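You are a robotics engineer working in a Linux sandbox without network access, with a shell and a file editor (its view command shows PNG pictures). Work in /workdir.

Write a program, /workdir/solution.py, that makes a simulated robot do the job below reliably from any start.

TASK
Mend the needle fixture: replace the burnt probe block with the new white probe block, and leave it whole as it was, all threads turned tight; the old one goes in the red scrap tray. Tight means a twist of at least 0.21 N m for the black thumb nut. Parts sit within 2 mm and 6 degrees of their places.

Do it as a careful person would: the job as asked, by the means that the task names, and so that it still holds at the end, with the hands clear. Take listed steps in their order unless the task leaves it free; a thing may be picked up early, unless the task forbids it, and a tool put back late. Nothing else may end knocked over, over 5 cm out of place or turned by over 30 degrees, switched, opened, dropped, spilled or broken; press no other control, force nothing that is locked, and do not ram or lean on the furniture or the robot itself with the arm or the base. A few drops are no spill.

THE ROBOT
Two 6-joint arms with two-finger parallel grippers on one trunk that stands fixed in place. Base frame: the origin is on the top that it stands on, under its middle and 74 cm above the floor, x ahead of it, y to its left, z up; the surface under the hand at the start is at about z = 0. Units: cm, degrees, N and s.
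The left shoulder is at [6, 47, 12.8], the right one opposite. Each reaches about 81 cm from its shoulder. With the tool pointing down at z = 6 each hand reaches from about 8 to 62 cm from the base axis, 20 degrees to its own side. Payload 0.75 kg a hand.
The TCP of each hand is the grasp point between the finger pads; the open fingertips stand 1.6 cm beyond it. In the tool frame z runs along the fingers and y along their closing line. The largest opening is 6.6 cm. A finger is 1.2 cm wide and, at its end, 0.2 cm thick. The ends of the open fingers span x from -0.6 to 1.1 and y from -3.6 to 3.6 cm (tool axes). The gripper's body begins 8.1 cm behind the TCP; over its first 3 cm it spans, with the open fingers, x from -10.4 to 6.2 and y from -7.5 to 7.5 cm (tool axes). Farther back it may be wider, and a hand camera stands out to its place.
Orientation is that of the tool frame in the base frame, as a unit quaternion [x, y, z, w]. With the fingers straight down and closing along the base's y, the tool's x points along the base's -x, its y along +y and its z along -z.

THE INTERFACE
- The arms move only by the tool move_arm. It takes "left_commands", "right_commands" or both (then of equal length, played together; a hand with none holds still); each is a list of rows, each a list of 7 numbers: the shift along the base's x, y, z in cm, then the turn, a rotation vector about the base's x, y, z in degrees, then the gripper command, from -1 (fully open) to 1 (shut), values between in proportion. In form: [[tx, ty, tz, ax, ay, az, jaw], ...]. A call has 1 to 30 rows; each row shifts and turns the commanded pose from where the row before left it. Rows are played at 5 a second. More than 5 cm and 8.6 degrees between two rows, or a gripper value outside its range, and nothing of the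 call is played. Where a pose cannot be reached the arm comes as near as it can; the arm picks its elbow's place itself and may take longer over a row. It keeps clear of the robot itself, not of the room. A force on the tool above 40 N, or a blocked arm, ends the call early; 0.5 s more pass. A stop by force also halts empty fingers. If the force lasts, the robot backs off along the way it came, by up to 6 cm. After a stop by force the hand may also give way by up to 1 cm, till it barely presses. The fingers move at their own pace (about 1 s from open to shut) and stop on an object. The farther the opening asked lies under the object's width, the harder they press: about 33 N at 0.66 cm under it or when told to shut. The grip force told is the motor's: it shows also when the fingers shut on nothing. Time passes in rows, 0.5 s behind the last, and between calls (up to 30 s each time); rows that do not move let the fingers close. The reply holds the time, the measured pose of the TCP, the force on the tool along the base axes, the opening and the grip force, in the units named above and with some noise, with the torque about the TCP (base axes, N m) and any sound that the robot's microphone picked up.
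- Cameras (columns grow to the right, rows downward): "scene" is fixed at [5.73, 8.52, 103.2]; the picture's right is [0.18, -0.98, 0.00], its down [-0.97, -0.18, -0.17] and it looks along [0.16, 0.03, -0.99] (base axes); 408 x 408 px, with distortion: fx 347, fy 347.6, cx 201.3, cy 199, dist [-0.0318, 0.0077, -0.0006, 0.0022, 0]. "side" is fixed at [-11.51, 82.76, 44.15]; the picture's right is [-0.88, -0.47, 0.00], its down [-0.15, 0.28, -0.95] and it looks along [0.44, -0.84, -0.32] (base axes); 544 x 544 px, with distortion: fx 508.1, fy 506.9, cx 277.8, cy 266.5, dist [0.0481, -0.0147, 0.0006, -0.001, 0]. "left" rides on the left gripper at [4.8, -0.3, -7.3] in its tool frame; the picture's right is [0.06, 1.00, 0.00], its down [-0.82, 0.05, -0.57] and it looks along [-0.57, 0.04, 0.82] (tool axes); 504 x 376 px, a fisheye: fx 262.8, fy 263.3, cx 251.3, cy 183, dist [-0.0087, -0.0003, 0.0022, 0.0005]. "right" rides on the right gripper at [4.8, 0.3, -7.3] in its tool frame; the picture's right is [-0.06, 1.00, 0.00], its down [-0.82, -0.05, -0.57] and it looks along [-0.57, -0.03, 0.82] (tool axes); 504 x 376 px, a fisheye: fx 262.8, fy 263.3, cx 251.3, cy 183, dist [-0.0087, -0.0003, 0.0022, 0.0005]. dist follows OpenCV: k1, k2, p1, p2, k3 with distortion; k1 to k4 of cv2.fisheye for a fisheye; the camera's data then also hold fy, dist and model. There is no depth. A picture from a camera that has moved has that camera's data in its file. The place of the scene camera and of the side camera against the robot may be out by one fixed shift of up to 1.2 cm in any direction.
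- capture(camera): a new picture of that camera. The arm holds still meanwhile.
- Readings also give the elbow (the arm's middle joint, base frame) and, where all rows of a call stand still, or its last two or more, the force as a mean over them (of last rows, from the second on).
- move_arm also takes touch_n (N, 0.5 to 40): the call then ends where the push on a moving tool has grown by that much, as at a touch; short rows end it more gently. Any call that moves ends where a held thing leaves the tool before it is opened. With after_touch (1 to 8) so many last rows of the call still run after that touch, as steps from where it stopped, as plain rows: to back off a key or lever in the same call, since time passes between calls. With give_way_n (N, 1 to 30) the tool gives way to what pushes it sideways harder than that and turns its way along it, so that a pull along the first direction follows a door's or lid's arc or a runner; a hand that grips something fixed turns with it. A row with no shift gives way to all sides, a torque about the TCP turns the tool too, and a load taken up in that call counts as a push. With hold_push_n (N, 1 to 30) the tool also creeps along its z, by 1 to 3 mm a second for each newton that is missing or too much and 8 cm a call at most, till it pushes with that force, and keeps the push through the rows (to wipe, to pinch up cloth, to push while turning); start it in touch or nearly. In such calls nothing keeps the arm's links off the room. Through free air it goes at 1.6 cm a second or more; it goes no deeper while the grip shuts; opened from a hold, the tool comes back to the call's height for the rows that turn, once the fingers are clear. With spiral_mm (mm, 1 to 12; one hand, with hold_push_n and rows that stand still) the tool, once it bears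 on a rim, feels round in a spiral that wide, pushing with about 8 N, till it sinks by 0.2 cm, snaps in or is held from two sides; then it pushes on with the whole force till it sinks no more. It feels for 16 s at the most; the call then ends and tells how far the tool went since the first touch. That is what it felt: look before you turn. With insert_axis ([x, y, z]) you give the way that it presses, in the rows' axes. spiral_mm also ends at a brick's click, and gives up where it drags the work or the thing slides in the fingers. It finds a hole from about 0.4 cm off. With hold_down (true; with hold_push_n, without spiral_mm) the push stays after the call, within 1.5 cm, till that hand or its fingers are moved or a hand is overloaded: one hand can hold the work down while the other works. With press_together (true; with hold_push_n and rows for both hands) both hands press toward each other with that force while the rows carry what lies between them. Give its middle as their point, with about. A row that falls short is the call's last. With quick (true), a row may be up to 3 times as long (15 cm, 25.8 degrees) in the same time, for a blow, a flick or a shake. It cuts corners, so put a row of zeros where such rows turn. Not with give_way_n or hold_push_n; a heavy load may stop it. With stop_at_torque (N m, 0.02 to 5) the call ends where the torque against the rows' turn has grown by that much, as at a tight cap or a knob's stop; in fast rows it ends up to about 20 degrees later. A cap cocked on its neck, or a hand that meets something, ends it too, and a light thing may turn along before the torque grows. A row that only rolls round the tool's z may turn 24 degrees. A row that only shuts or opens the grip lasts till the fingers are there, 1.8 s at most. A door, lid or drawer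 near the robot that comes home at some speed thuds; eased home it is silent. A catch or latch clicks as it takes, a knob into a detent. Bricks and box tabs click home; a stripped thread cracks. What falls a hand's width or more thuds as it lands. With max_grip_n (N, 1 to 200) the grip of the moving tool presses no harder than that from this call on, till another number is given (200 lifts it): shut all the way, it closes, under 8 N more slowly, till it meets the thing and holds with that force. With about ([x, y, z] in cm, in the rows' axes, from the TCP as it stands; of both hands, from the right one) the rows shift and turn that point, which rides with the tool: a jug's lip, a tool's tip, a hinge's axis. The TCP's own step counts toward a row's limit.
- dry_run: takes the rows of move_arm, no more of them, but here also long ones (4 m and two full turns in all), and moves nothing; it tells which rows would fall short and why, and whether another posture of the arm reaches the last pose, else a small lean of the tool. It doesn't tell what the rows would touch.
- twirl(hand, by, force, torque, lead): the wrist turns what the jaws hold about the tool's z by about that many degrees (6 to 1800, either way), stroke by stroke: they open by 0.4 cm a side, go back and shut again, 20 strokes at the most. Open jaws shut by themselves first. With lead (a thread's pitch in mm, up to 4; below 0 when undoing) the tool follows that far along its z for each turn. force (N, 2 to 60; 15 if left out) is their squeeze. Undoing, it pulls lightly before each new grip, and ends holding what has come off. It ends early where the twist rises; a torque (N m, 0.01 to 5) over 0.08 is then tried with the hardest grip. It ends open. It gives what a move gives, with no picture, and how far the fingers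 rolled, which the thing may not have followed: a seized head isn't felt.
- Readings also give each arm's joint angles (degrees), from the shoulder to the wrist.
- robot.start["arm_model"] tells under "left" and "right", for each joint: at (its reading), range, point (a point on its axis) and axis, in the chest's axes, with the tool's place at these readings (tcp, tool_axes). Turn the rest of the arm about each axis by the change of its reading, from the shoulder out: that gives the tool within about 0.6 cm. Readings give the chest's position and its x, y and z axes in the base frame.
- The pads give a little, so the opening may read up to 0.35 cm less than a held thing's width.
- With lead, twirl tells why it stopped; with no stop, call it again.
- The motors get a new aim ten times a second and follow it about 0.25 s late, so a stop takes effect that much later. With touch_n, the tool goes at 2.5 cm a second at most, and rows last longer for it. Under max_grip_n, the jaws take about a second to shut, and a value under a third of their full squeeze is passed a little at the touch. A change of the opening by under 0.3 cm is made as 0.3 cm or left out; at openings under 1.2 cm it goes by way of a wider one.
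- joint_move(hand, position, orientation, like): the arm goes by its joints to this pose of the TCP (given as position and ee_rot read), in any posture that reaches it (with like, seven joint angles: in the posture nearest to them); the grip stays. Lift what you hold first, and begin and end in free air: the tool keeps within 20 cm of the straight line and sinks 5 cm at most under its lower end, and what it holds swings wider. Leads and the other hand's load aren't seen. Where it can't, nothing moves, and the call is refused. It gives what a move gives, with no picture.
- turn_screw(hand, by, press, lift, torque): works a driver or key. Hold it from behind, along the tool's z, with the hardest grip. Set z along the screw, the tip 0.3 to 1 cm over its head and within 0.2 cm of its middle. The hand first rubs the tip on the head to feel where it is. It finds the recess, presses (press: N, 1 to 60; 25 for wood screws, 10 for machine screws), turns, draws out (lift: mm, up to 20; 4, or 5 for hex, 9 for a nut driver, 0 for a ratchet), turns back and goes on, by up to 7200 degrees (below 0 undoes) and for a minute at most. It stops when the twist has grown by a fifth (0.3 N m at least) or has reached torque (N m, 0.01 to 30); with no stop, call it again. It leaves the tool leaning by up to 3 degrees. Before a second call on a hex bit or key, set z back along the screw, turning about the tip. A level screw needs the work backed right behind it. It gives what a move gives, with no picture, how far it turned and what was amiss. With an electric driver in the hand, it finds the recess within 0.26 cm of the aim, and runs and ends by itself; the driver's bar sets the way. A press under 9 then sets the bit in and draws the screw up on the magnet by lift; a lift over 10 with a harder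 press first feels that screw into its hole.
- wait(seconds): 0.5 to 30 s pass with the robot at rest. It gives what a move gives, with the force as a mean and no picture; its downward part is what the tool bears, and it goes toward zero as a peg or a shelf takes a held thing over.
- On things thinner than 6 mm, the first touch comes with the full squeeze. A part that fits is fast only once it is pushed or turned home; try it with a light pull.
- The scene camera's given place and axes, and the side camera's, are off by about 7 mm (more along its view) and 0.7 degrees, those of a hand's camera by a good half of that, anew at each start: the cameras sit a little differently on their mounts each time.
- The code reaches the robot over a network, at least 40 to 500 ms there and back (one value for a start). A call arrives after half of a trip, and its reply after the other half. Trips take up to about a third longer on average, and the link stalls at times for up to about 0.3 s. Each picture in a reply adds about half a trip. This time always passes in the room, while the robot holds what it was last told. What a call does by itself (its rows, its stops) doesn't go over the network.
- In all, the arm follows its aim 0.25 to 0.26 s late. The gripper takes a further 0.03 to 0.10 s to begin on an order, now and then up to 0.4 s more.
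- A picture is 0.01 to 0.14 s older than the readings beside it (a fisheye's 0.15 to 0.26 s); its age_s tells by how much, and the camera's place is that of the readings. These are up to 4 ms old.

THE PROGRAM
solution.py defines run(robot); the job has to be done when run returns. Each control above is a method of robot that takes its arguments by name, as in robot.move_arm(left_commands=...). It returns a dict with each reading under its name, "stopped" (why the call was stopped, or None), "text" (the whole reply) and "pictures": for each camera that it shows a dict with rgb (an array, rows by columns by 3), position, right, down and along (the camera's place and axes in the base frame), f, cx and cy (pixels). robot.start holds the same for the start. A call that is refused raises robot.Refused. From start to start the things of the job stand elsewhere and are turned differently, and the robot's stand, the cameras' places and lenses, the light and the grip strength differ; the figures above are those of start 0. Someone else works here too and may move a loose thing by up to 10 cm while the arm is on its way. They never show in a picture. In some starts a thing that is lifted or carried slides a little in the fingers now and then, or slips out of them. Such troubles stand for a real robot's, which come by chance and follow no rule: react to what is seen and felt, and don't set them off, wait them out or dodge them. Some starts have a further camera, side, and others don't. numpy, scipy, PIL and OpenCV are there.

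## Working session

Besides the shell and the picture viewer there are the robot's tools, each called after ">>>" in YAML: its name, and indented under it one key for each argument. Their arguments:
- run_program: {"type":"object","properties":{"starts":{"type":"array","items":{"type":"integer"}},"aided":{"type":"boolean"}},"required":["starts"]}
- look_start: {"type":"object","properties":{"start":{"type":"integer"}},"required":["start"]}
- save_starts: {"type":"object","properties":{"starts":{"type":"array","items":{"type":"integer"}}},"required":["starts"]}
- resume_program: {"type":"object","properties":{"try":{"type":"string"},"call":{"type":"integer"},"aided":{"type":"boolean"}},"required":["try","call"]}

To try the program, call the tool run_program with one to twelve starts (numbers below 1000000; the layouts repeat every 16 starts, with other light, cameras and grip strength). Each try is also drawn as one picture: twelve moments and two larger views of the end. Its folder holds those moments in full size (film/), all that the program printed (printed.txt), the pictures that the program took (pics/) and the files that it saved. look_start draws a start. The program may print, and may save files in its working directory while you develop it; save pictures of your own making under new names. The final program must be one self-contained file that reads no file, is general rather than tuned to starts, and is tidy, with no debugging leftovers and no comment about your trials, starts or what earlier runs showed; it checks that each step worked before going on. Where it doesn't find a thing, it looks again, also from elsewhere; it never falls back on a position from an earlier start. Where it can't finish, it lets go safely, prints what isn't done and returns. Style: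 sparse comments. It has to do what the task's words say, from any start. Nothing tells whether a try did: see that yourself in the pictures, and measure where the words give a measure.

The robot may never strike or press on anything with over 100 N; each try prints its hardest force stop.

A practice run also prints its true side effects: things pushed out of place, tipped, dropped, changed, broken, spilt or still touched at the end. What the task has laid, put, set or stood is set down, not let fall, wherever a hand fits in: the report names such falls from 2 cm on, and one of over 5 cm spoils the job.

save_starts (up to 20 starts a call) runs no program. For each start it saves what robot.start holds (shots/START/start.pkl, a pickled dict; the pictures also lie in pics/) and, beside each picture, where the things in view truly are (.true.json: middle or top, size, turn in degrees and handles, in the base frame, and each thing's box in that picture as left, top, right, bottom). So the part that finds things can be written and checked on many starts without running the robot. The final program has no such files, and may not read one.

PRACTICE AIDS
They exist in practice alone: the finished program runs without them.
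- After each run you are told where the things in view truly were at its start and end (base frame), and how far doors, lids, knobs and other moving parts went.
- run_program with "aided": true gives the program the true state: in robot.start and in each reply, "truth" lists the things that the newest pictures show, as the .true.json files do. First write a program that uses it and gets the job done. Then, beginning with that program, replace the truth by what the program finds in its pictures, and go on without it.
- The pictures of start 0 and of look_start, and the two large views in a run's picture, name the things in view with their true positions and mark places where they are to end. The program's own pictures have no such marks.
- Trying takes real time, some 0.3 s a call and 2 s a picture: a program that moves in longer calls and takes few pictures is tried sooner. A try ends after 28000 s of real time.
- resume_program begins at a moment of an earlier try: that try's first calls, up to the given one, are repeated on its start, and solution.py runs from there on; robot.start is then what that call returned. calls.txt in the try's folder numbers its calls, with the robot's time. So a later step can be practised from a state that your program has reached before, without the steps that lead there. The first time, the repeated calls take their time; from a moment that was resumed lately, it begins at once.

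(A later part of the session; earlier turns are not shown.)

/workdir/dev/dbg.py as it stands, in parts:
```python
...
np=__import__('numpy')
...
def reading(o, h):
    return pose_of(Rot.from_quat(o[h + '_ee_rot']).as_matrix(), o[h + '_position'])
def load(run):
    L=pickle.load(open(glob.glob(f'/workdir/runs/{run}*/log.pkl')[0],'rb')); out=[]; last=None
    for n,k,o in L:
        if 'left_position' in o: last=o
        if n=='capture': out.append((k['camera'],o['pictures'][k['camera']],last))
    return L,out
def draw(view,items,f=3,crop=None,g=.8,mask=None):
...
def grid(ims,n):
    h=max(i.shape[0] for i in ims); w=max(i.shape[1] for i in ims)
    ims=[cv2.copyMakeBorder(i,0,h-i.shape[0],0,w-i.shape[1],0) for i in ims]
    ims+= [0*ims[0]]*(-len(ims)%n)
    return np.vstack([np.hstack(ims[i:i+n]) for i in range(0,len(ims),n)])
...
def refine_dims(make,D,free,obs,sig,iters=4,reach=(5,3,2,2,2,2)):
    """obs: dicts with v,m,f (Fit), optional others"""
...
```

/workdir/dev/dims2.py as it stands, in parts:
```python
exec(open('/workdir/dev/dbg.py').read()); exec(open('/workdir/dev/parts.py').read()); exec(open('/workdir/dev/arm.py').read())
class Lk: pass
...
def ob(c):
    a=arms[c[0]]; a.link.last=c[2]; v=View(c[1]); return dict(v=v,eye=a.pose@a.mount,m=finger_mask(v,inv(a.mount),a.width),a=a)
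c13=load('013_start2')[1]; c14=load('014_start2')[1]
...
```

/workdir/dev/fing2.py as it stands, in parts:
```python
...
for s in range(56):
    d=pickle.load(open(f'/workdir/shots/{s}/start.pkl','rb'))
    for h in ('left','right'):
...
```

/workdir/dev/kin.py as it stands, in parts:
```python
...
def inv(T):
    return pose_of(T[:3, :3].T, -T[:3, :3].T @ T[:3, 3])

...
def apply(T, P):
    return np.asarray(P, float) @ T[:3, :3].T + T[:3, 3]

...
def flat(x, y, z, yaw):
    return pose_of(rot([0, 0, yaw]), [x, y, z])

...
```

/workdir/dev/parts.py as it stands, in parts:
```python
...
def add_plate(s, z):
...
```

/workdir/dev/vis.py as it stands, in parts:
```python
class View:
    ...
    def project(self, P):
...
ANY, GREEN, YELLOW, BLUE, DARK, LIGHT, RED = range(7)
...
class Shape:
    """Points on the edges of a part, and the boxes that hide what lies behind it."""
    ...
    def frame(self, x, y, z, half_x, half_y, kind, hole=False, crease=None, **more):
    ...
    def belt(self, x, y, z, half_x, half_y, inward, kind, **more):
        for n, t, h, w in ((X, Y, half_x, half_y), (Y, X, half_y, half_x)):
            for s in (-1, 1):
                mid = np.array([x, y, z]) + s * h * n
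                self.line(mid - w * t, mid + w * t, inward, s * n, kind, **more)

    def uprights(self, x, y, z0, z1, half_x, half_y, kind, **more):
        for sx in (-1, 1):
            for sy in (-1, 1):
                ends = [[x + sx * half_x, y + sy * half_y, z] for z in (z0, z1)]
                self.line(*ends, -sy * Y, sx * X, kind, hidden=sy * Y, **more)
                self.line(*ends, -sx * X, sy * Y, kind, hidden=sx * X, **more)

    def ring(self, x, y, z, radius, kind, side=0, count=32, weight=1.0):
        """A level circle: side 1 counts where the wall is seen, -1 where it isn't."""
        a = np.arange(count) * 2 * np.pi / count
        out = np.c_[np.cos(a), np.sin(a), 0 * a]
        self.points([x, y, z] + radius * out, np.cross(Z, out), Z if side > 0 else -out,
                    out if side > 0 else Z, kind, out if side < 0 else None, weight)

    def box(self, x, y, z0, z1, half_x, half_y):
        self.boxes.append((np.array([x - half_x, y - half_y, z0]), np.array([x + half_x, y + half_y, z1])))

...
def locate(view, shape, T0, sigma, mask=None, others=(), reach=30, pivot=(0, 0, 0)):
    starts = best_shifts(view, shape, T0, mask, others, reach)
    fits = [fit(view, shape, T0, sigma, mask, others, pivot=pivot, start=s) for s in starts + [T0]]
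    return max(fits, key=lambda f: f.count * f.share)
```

View /workdir/tmp/a.png

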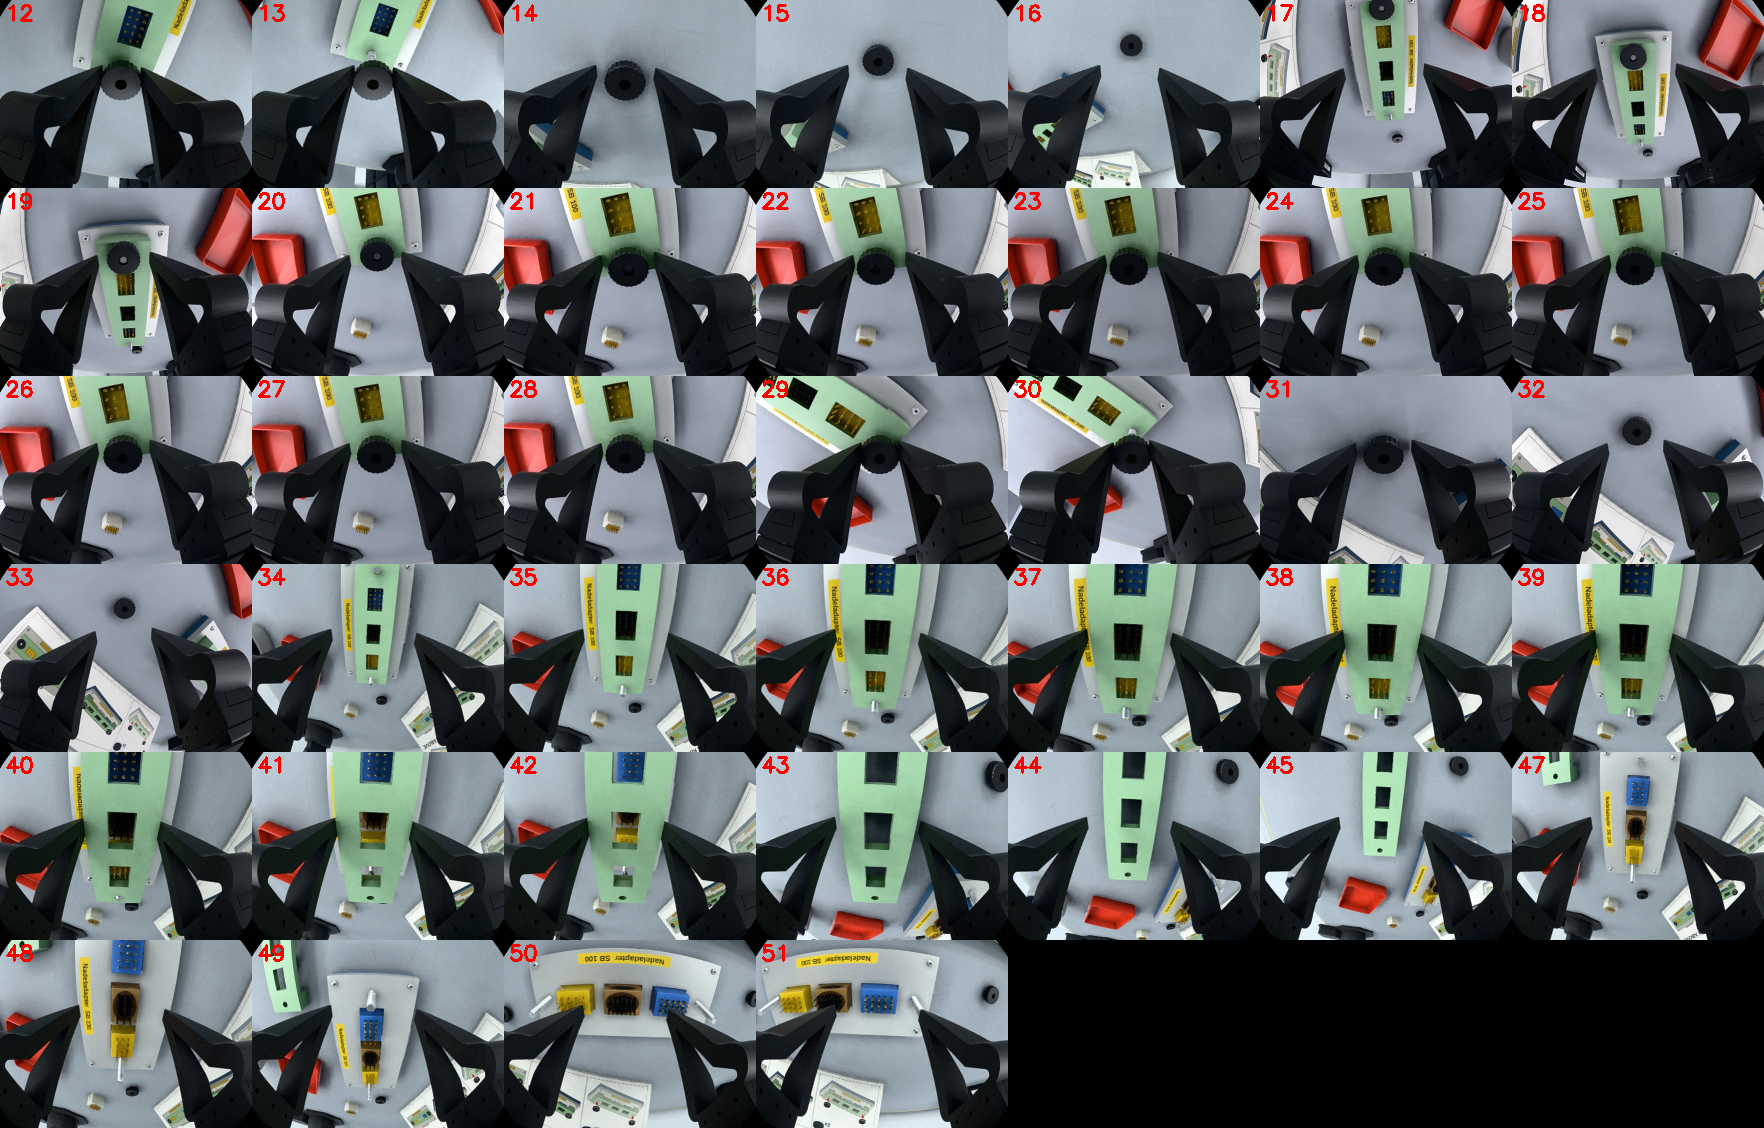

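```bash
cd /workdir; cat > tmp/v2.py <<'E'
exec(open('/workdir/dev/dims2.py').read().split("if __name__")[0])
def block(D):
    s=Shape(); s.frame(0,0,D['h'],D['x'],D['y'],ANY,crease=ANY,pitch=.15); s.uprights(0,0,0,D['h'],D['x'],D['y'],ANY,pitch=.15); s.belt(0,0,0,D['x'],D['y'],Z,ANY,pitch=.15)
    s.box(0,0,0,D['h'],D['x'],D['y']); s.box(0,0,2.7,4.1,1.4,.75); return s
def nut(D):
    s=Shape(); s.ring(0,0,D['h'],D['r'],DARK,-1,count=48); s.ring(0,0,0,D['r'],DARK,1,count=48); s.ring(0,0,D['h'],D['q'],DARK,count=16); s.ring(0,0,D['h'],D['r2'],ANY,1,count=48); return s
def plate(D):
    s=add_plate(Shape(),0)
    for k in (-1,1): s.ring(k*D['x'],0,2.6,D['r'],DARK,count=16)
    return s
ims=[]
D=dict(h=2.7,x=1.8,y=1.3); sig=[1,1,.2,.02,.02,.2]
obs=[ob(c14[i]) for i in (19,21,22,24)]
W=flat(23,-29.5,0,np.radians(137))
for o in obs: o['f']=locate(o['v'],block(D),inv(o['eye'])@W,sig,o['m'],reach=30); print(o['f'].count,o['f'].share,(o['eye']@o['f'].pose)[:3,3])
#D=refine_dims(block,D,['h','y'],obs,sig,iters=5)
def crop(o,sh,P=(0,0,1),r=50,f=5):
    c=o['v'].project(apply(o['f'].pose,np.array(P,float))); c=np.clip(c,r,o['v'].size-r)
    return draw(o['v'],[(sh,o['f'].pose,o['m'])],f,crop=(c[0]-r,c[1]-r,c[0]+r,c[1]+r))
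ims+=[crop(o,block(D)) for o in obs]
D=dict(h=1.6,r=1.45,q=.33,r2=1.45)
obs=[ob(c13[i]) for i in (14,15,31,32)]
for o,p in zip(obs,[(29.6,26.3)]*2+[(33.2,-18)]*2):
    o['f']=locate(o['v'],nut(D),inv(o['eye'])@flat(*p,0,0),[1,1,.3,.02,.02,.01],o['m'],reach=30); print(o['f'].count,o['f'].share,(o['eye']@o['f'].pose)[:3,3])
D=refine_dims(nut,D,['h','q','r2'],obs,[1,1,.3,.02,.02,.01],iters=5)
ims+=[crop(o,nut(D)) for o in obs]
D=dict(x=8.8,r=.35)
obs=[ob(c) for c in (c13[43],c13[44],c13[45],c14[6])]
for o in obs:
    o['f']=locate(o['v'],plate(D),inv(o['eye'])@flat(18.7,20.2,0,np.radians(-91)),[1,1,.3,.02,.02,.1],o['m'],reach=30); print(o['f'].count,o['f'].share,(o['eye']@o['f'].pose)[:3,3])
D=refine_dims(plate,D,['x','r'],obs[:3],[1,1,.3,.02,.02,.1],iters=5)
ims+=[crop(o,plate(D),(8.8,0,2.6)) for o in obs]
cv2.imwrite('/workdir/tmp/a.png',grid(ims,4))
E
python3 tmp/v2.py
```

```text
86 1.0 [ 22.72 -29.42  -0.03]
76 0.9552238805970149 [ 22.69 -29.55  -0.06]
118 0.9406392694063926 [ 22.66 -29.62  -0.12]
82 0.9459459459459459 [ 22.53 -29.4    0.  ]
42 0.5526315789473685 [29.74 26.3   0.13]
41 0.5540540540540541 [29.81 26.23  0.04]
45 0.5921052631578947 [ 32.91 -18.12  -0.07]
37 0.5068493150684932 [ 32.95 -18.12  -0.04]
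0 0.916 {'h': 1.597, 'q': 0.407, 'r2': 1.47}
1 0.378 {'h': 1.604, 'q': 0.42, 'r2': 1.482}
2 0.314 {'h': 1.615, 'q': 0.424, 'r2': 1.491}
3 0.303 {'h': 1.63, 'q': 0.428, 'r2': 1.497}
4 0.296 {'h': 1.642, 'q': 0.43, 'r2': 1.502}
176 0.7963800904977375 [19.07 20.21 -0.09]
216 0.9557522123893806 [19.03 20.17 -0.08]
226 0.9955947136563876 [19.03 20.15 -0.12]
0 0 [18.7 20.2 -0. ]
0 0.181 {'x': 8.788, 'r': 0.424}
1 0.155 {'x': 8.79, 'r': 0.427}
2 0.152 {'x': 8.79, 'r': 0.427}
3 0.148 {'x': 8.79, 'r': 0.427}
4 0.149 {'x': 8.79, 'r': 0.427}
```

View /workdir/tmp/a.png

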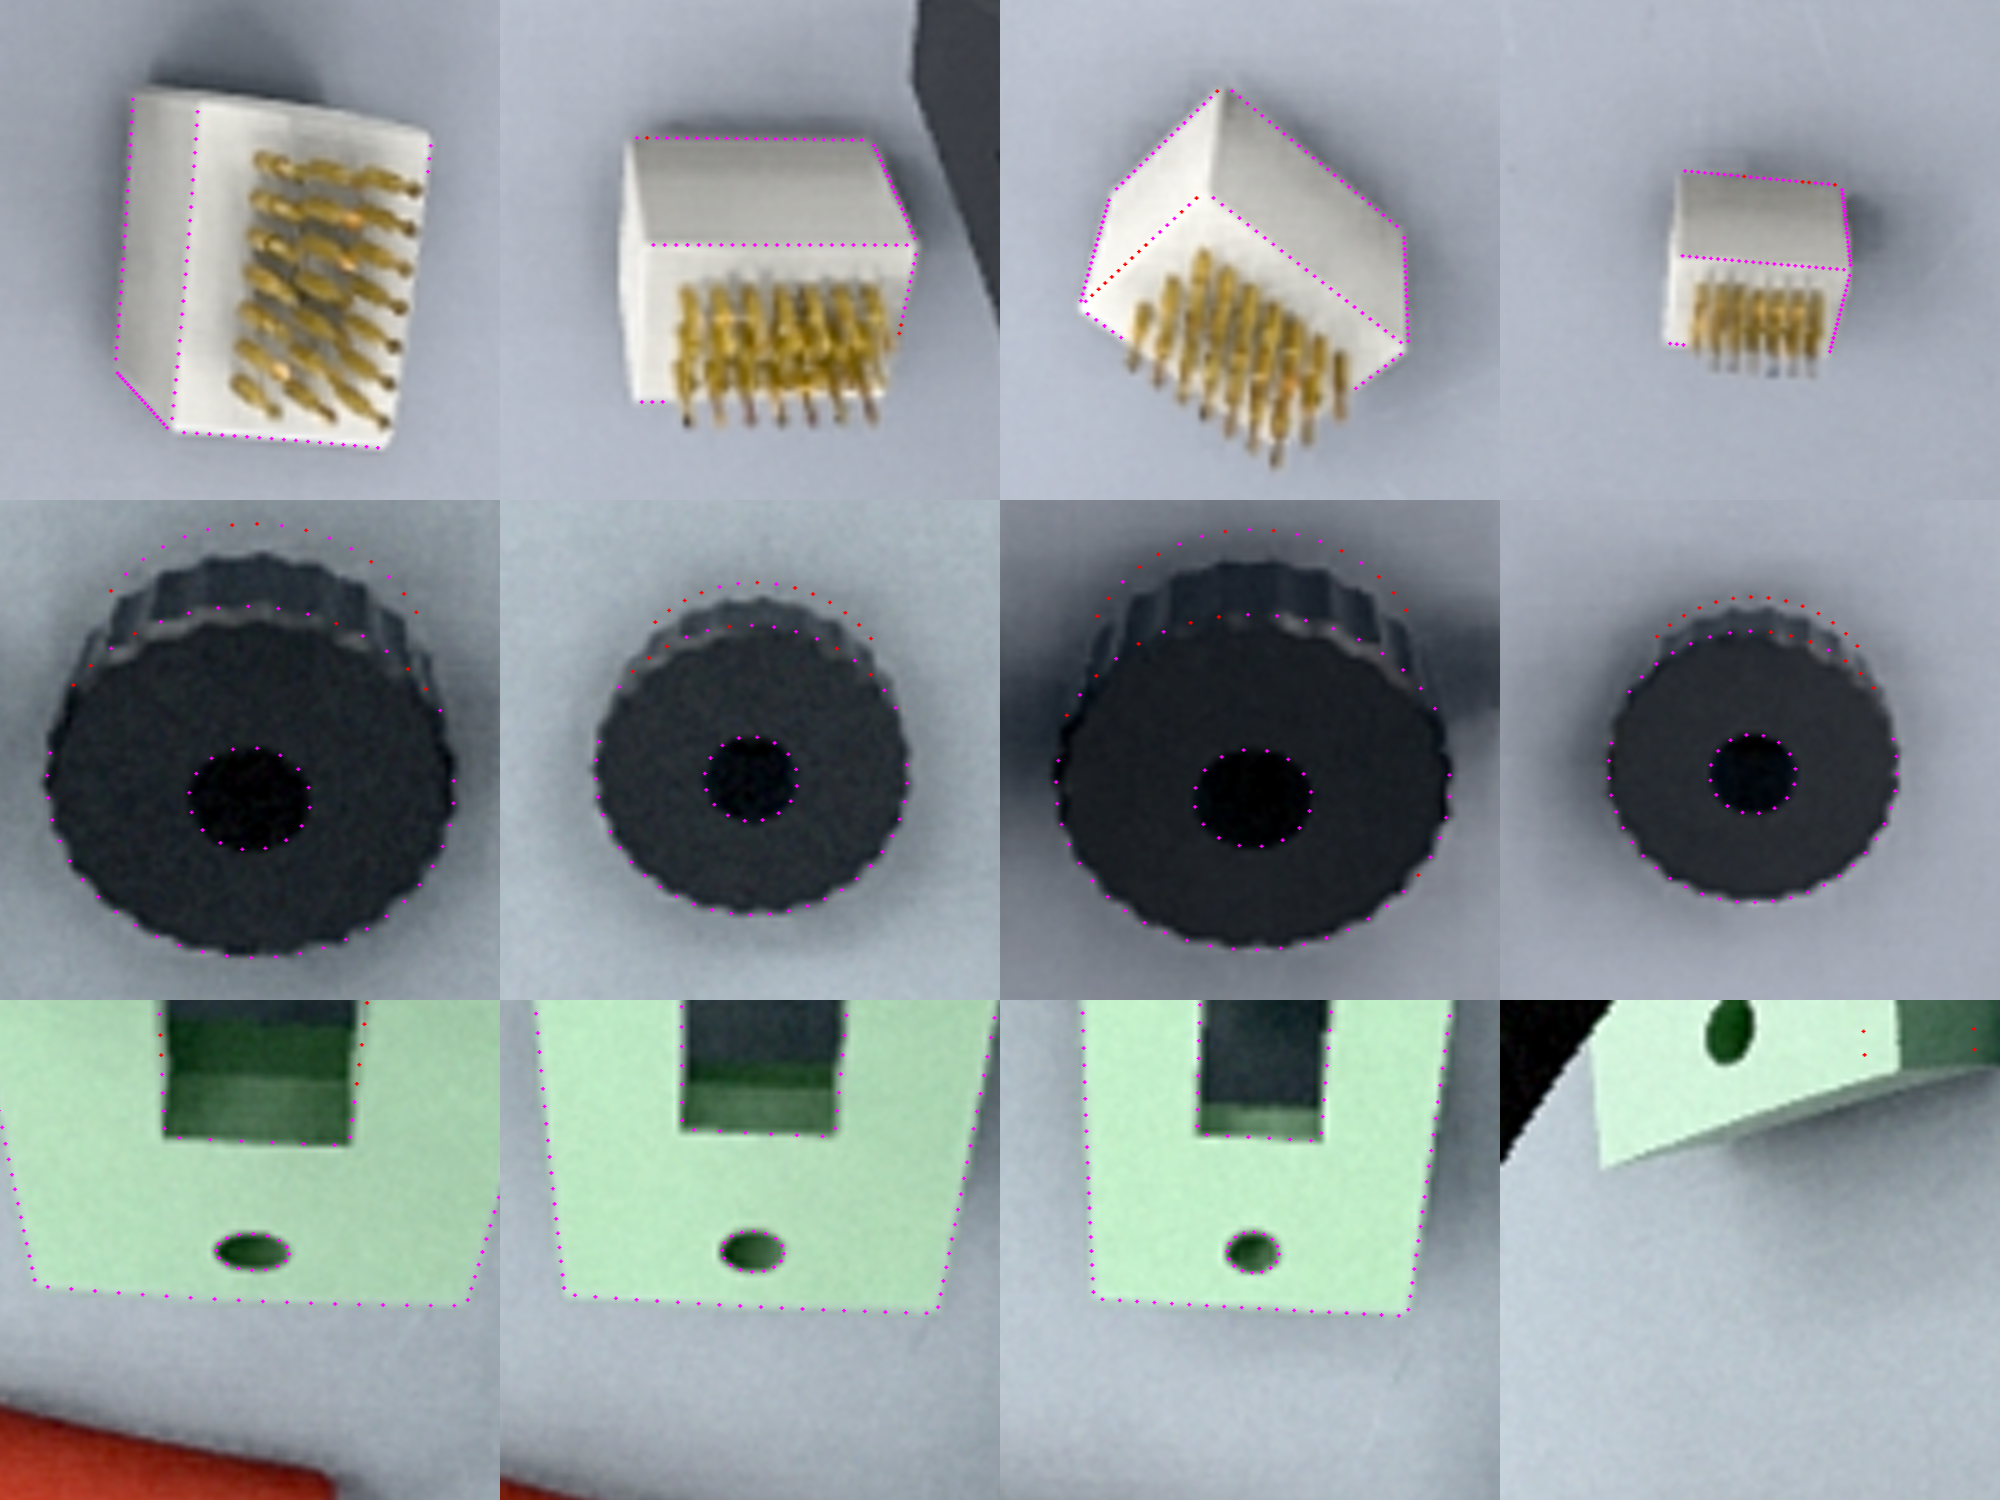

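```bash
cd /workdir; cat > tmp/v3.py <<'E'
exec(open('/workdir/dev/dbg.py').read())
ims=[]
for s in list(range(16))+[20,37,45,52]:
    st=pickle.load(open(f'shots/{s}/start.pkl','rb')); im=np.ascontiguousarray(st['pictures']['scene']['rgb'][...,::-1]).astype(np.uint8); cv2.putText(im,str(s),(5,400),0,.7,(0,0,255),2); ims.append(im)
    if s<16:
        T=json.load(open(glob.glob(f'shots/{s}/pics/*scene.true.json')[0]))['things']
        print(s,[(t['name'][:9],np.round(t['centre'][:2]).astype(int).tolist(),round(t.get('yaw',0))) for t in T if 'centre' in t and t['name'][:5] not in ('black','blue ','yello','burnt','needl')]+[(t['name'],np.round(t['centre'][:2]).astype(int).tolist()) for t in T if t['name']=='needle bin'], st['pictures']['scene']['position'])
cv2.imwrite('/workdir/tmp/a.png',grid(ims,5))
E
python3 tmp/v3.py
```

```text
0 [('white pro', [21, 0], -17), ('green gui', [28, 20], -90), ('fixture l', [51, 3], -94), ('red scrap', [22, -22], -136), ('needle bin', [58, 57])] [  5.73   8.52 103.2 ]
1 [('white pro', [14, -24], -180), ('green gui', [35, 8], -101), ('fixture l', [59, -5], -90), ('red scrap', [18, -8], -162)] [ -3.46 -15.27  95.  ]
2 [('white pro', [24, -23], 140), ('green gui', [31, 4], -90), ('fixture l', [56, -13], -106), ('red scrap', [14, -6], -112)] [-5.07 -6.16 92.23]
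3 [('white pro', [18, -18], -36), ('green gui', [30, 8], -97), ('fixture l', [51, 1], -97), ('red scrap', [3, -12], -2)] [-23.28  -9.58 130.46]
4 [('white pro', [27, -16], -54), ('green gui', [34, 6], -92), ('fixture l', [54, 7], -88), ('red scrap', [19, -3], 69)] [-6.75  0.82 91.36]
5 [('white pro', [32, -22], 46), ('green gui', [34, 2], -98), ('red scrap', [16, -15], -125), ('fixture l', [55, -8], -89)] [-27.05 -46.99 158.93]
6 [('white pro', [27, -12], 66), ('green gui', [22, 14], -104), ('fixture l', [46, -10], -78), ('red scrap', [10, -14], 94)] [  6.89  -8.51 100.95]
7 [('white pro', [26, -13], 135), ('green gui', [36, 2], -84), ('fixture l', [60, -9], -89), ('red scrap', [14, 0], -13)] [-21.08  -0.89 127.75]
8 [('white pro', [20, -6], -49), ('green gui', [35, 15], -102), ('red scrap', [16, 8], 94), ('fixture l', [57, 6], -85)] [-25.11   2.03 124.13]
9 [('white pro', [28, -7], -104), ('green gui', [27, 15], -56), ('fixture l', [52, 8], -94), ('red scrap', [16, -13], -141), ('needle bin', [58, 57])] [-12.48  -6.39 127.05]
10 [('white pro', [12, -28], -170), ('green gui', [35, 10], -92), ('fixture l', [55, 5], -85), ('red scrap', [27, -16], -9)] [-13.37  -7.05  95.64]
11 [('white pro', [24, -9], -4), ('green gui', [33, 22], -120), ('red scrap', [31, 1], -10), ('fixture l', [60, 4], -84)] [-0.47 17.54 95.33]
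12 [('white pro', [25, -6], 119), ('green gui', [38, 11], -80), ('red scrap', [20, 12], 60), ('fixture l', [60, -3], -85)] [ 4.48 23.85 95.63]
13 [('white pro', [17, -24], -89), ('green gui', [28, 9], -135), ('red scrap', [34, -16], 95), ('fixture l', [54, 0], -93)] [ 2.97  2.58 94.55]
14 [('white pro', [26, -19], -132), ('green gui', [29, 16], -131), ('fixture l', [54, 4], -84), ('red scrap', [10, -16], 69), ('needle bin', [58, 57])] [-15.06  14.74  93.53]
15 [('white pro', [5, -11], -160), ('green gui', [34, -3], -94), ('red scrap', [18, -6], -121), ('fixture l', [61, -3], -89)] [ -5.87  -3.04 136.1 ]
```

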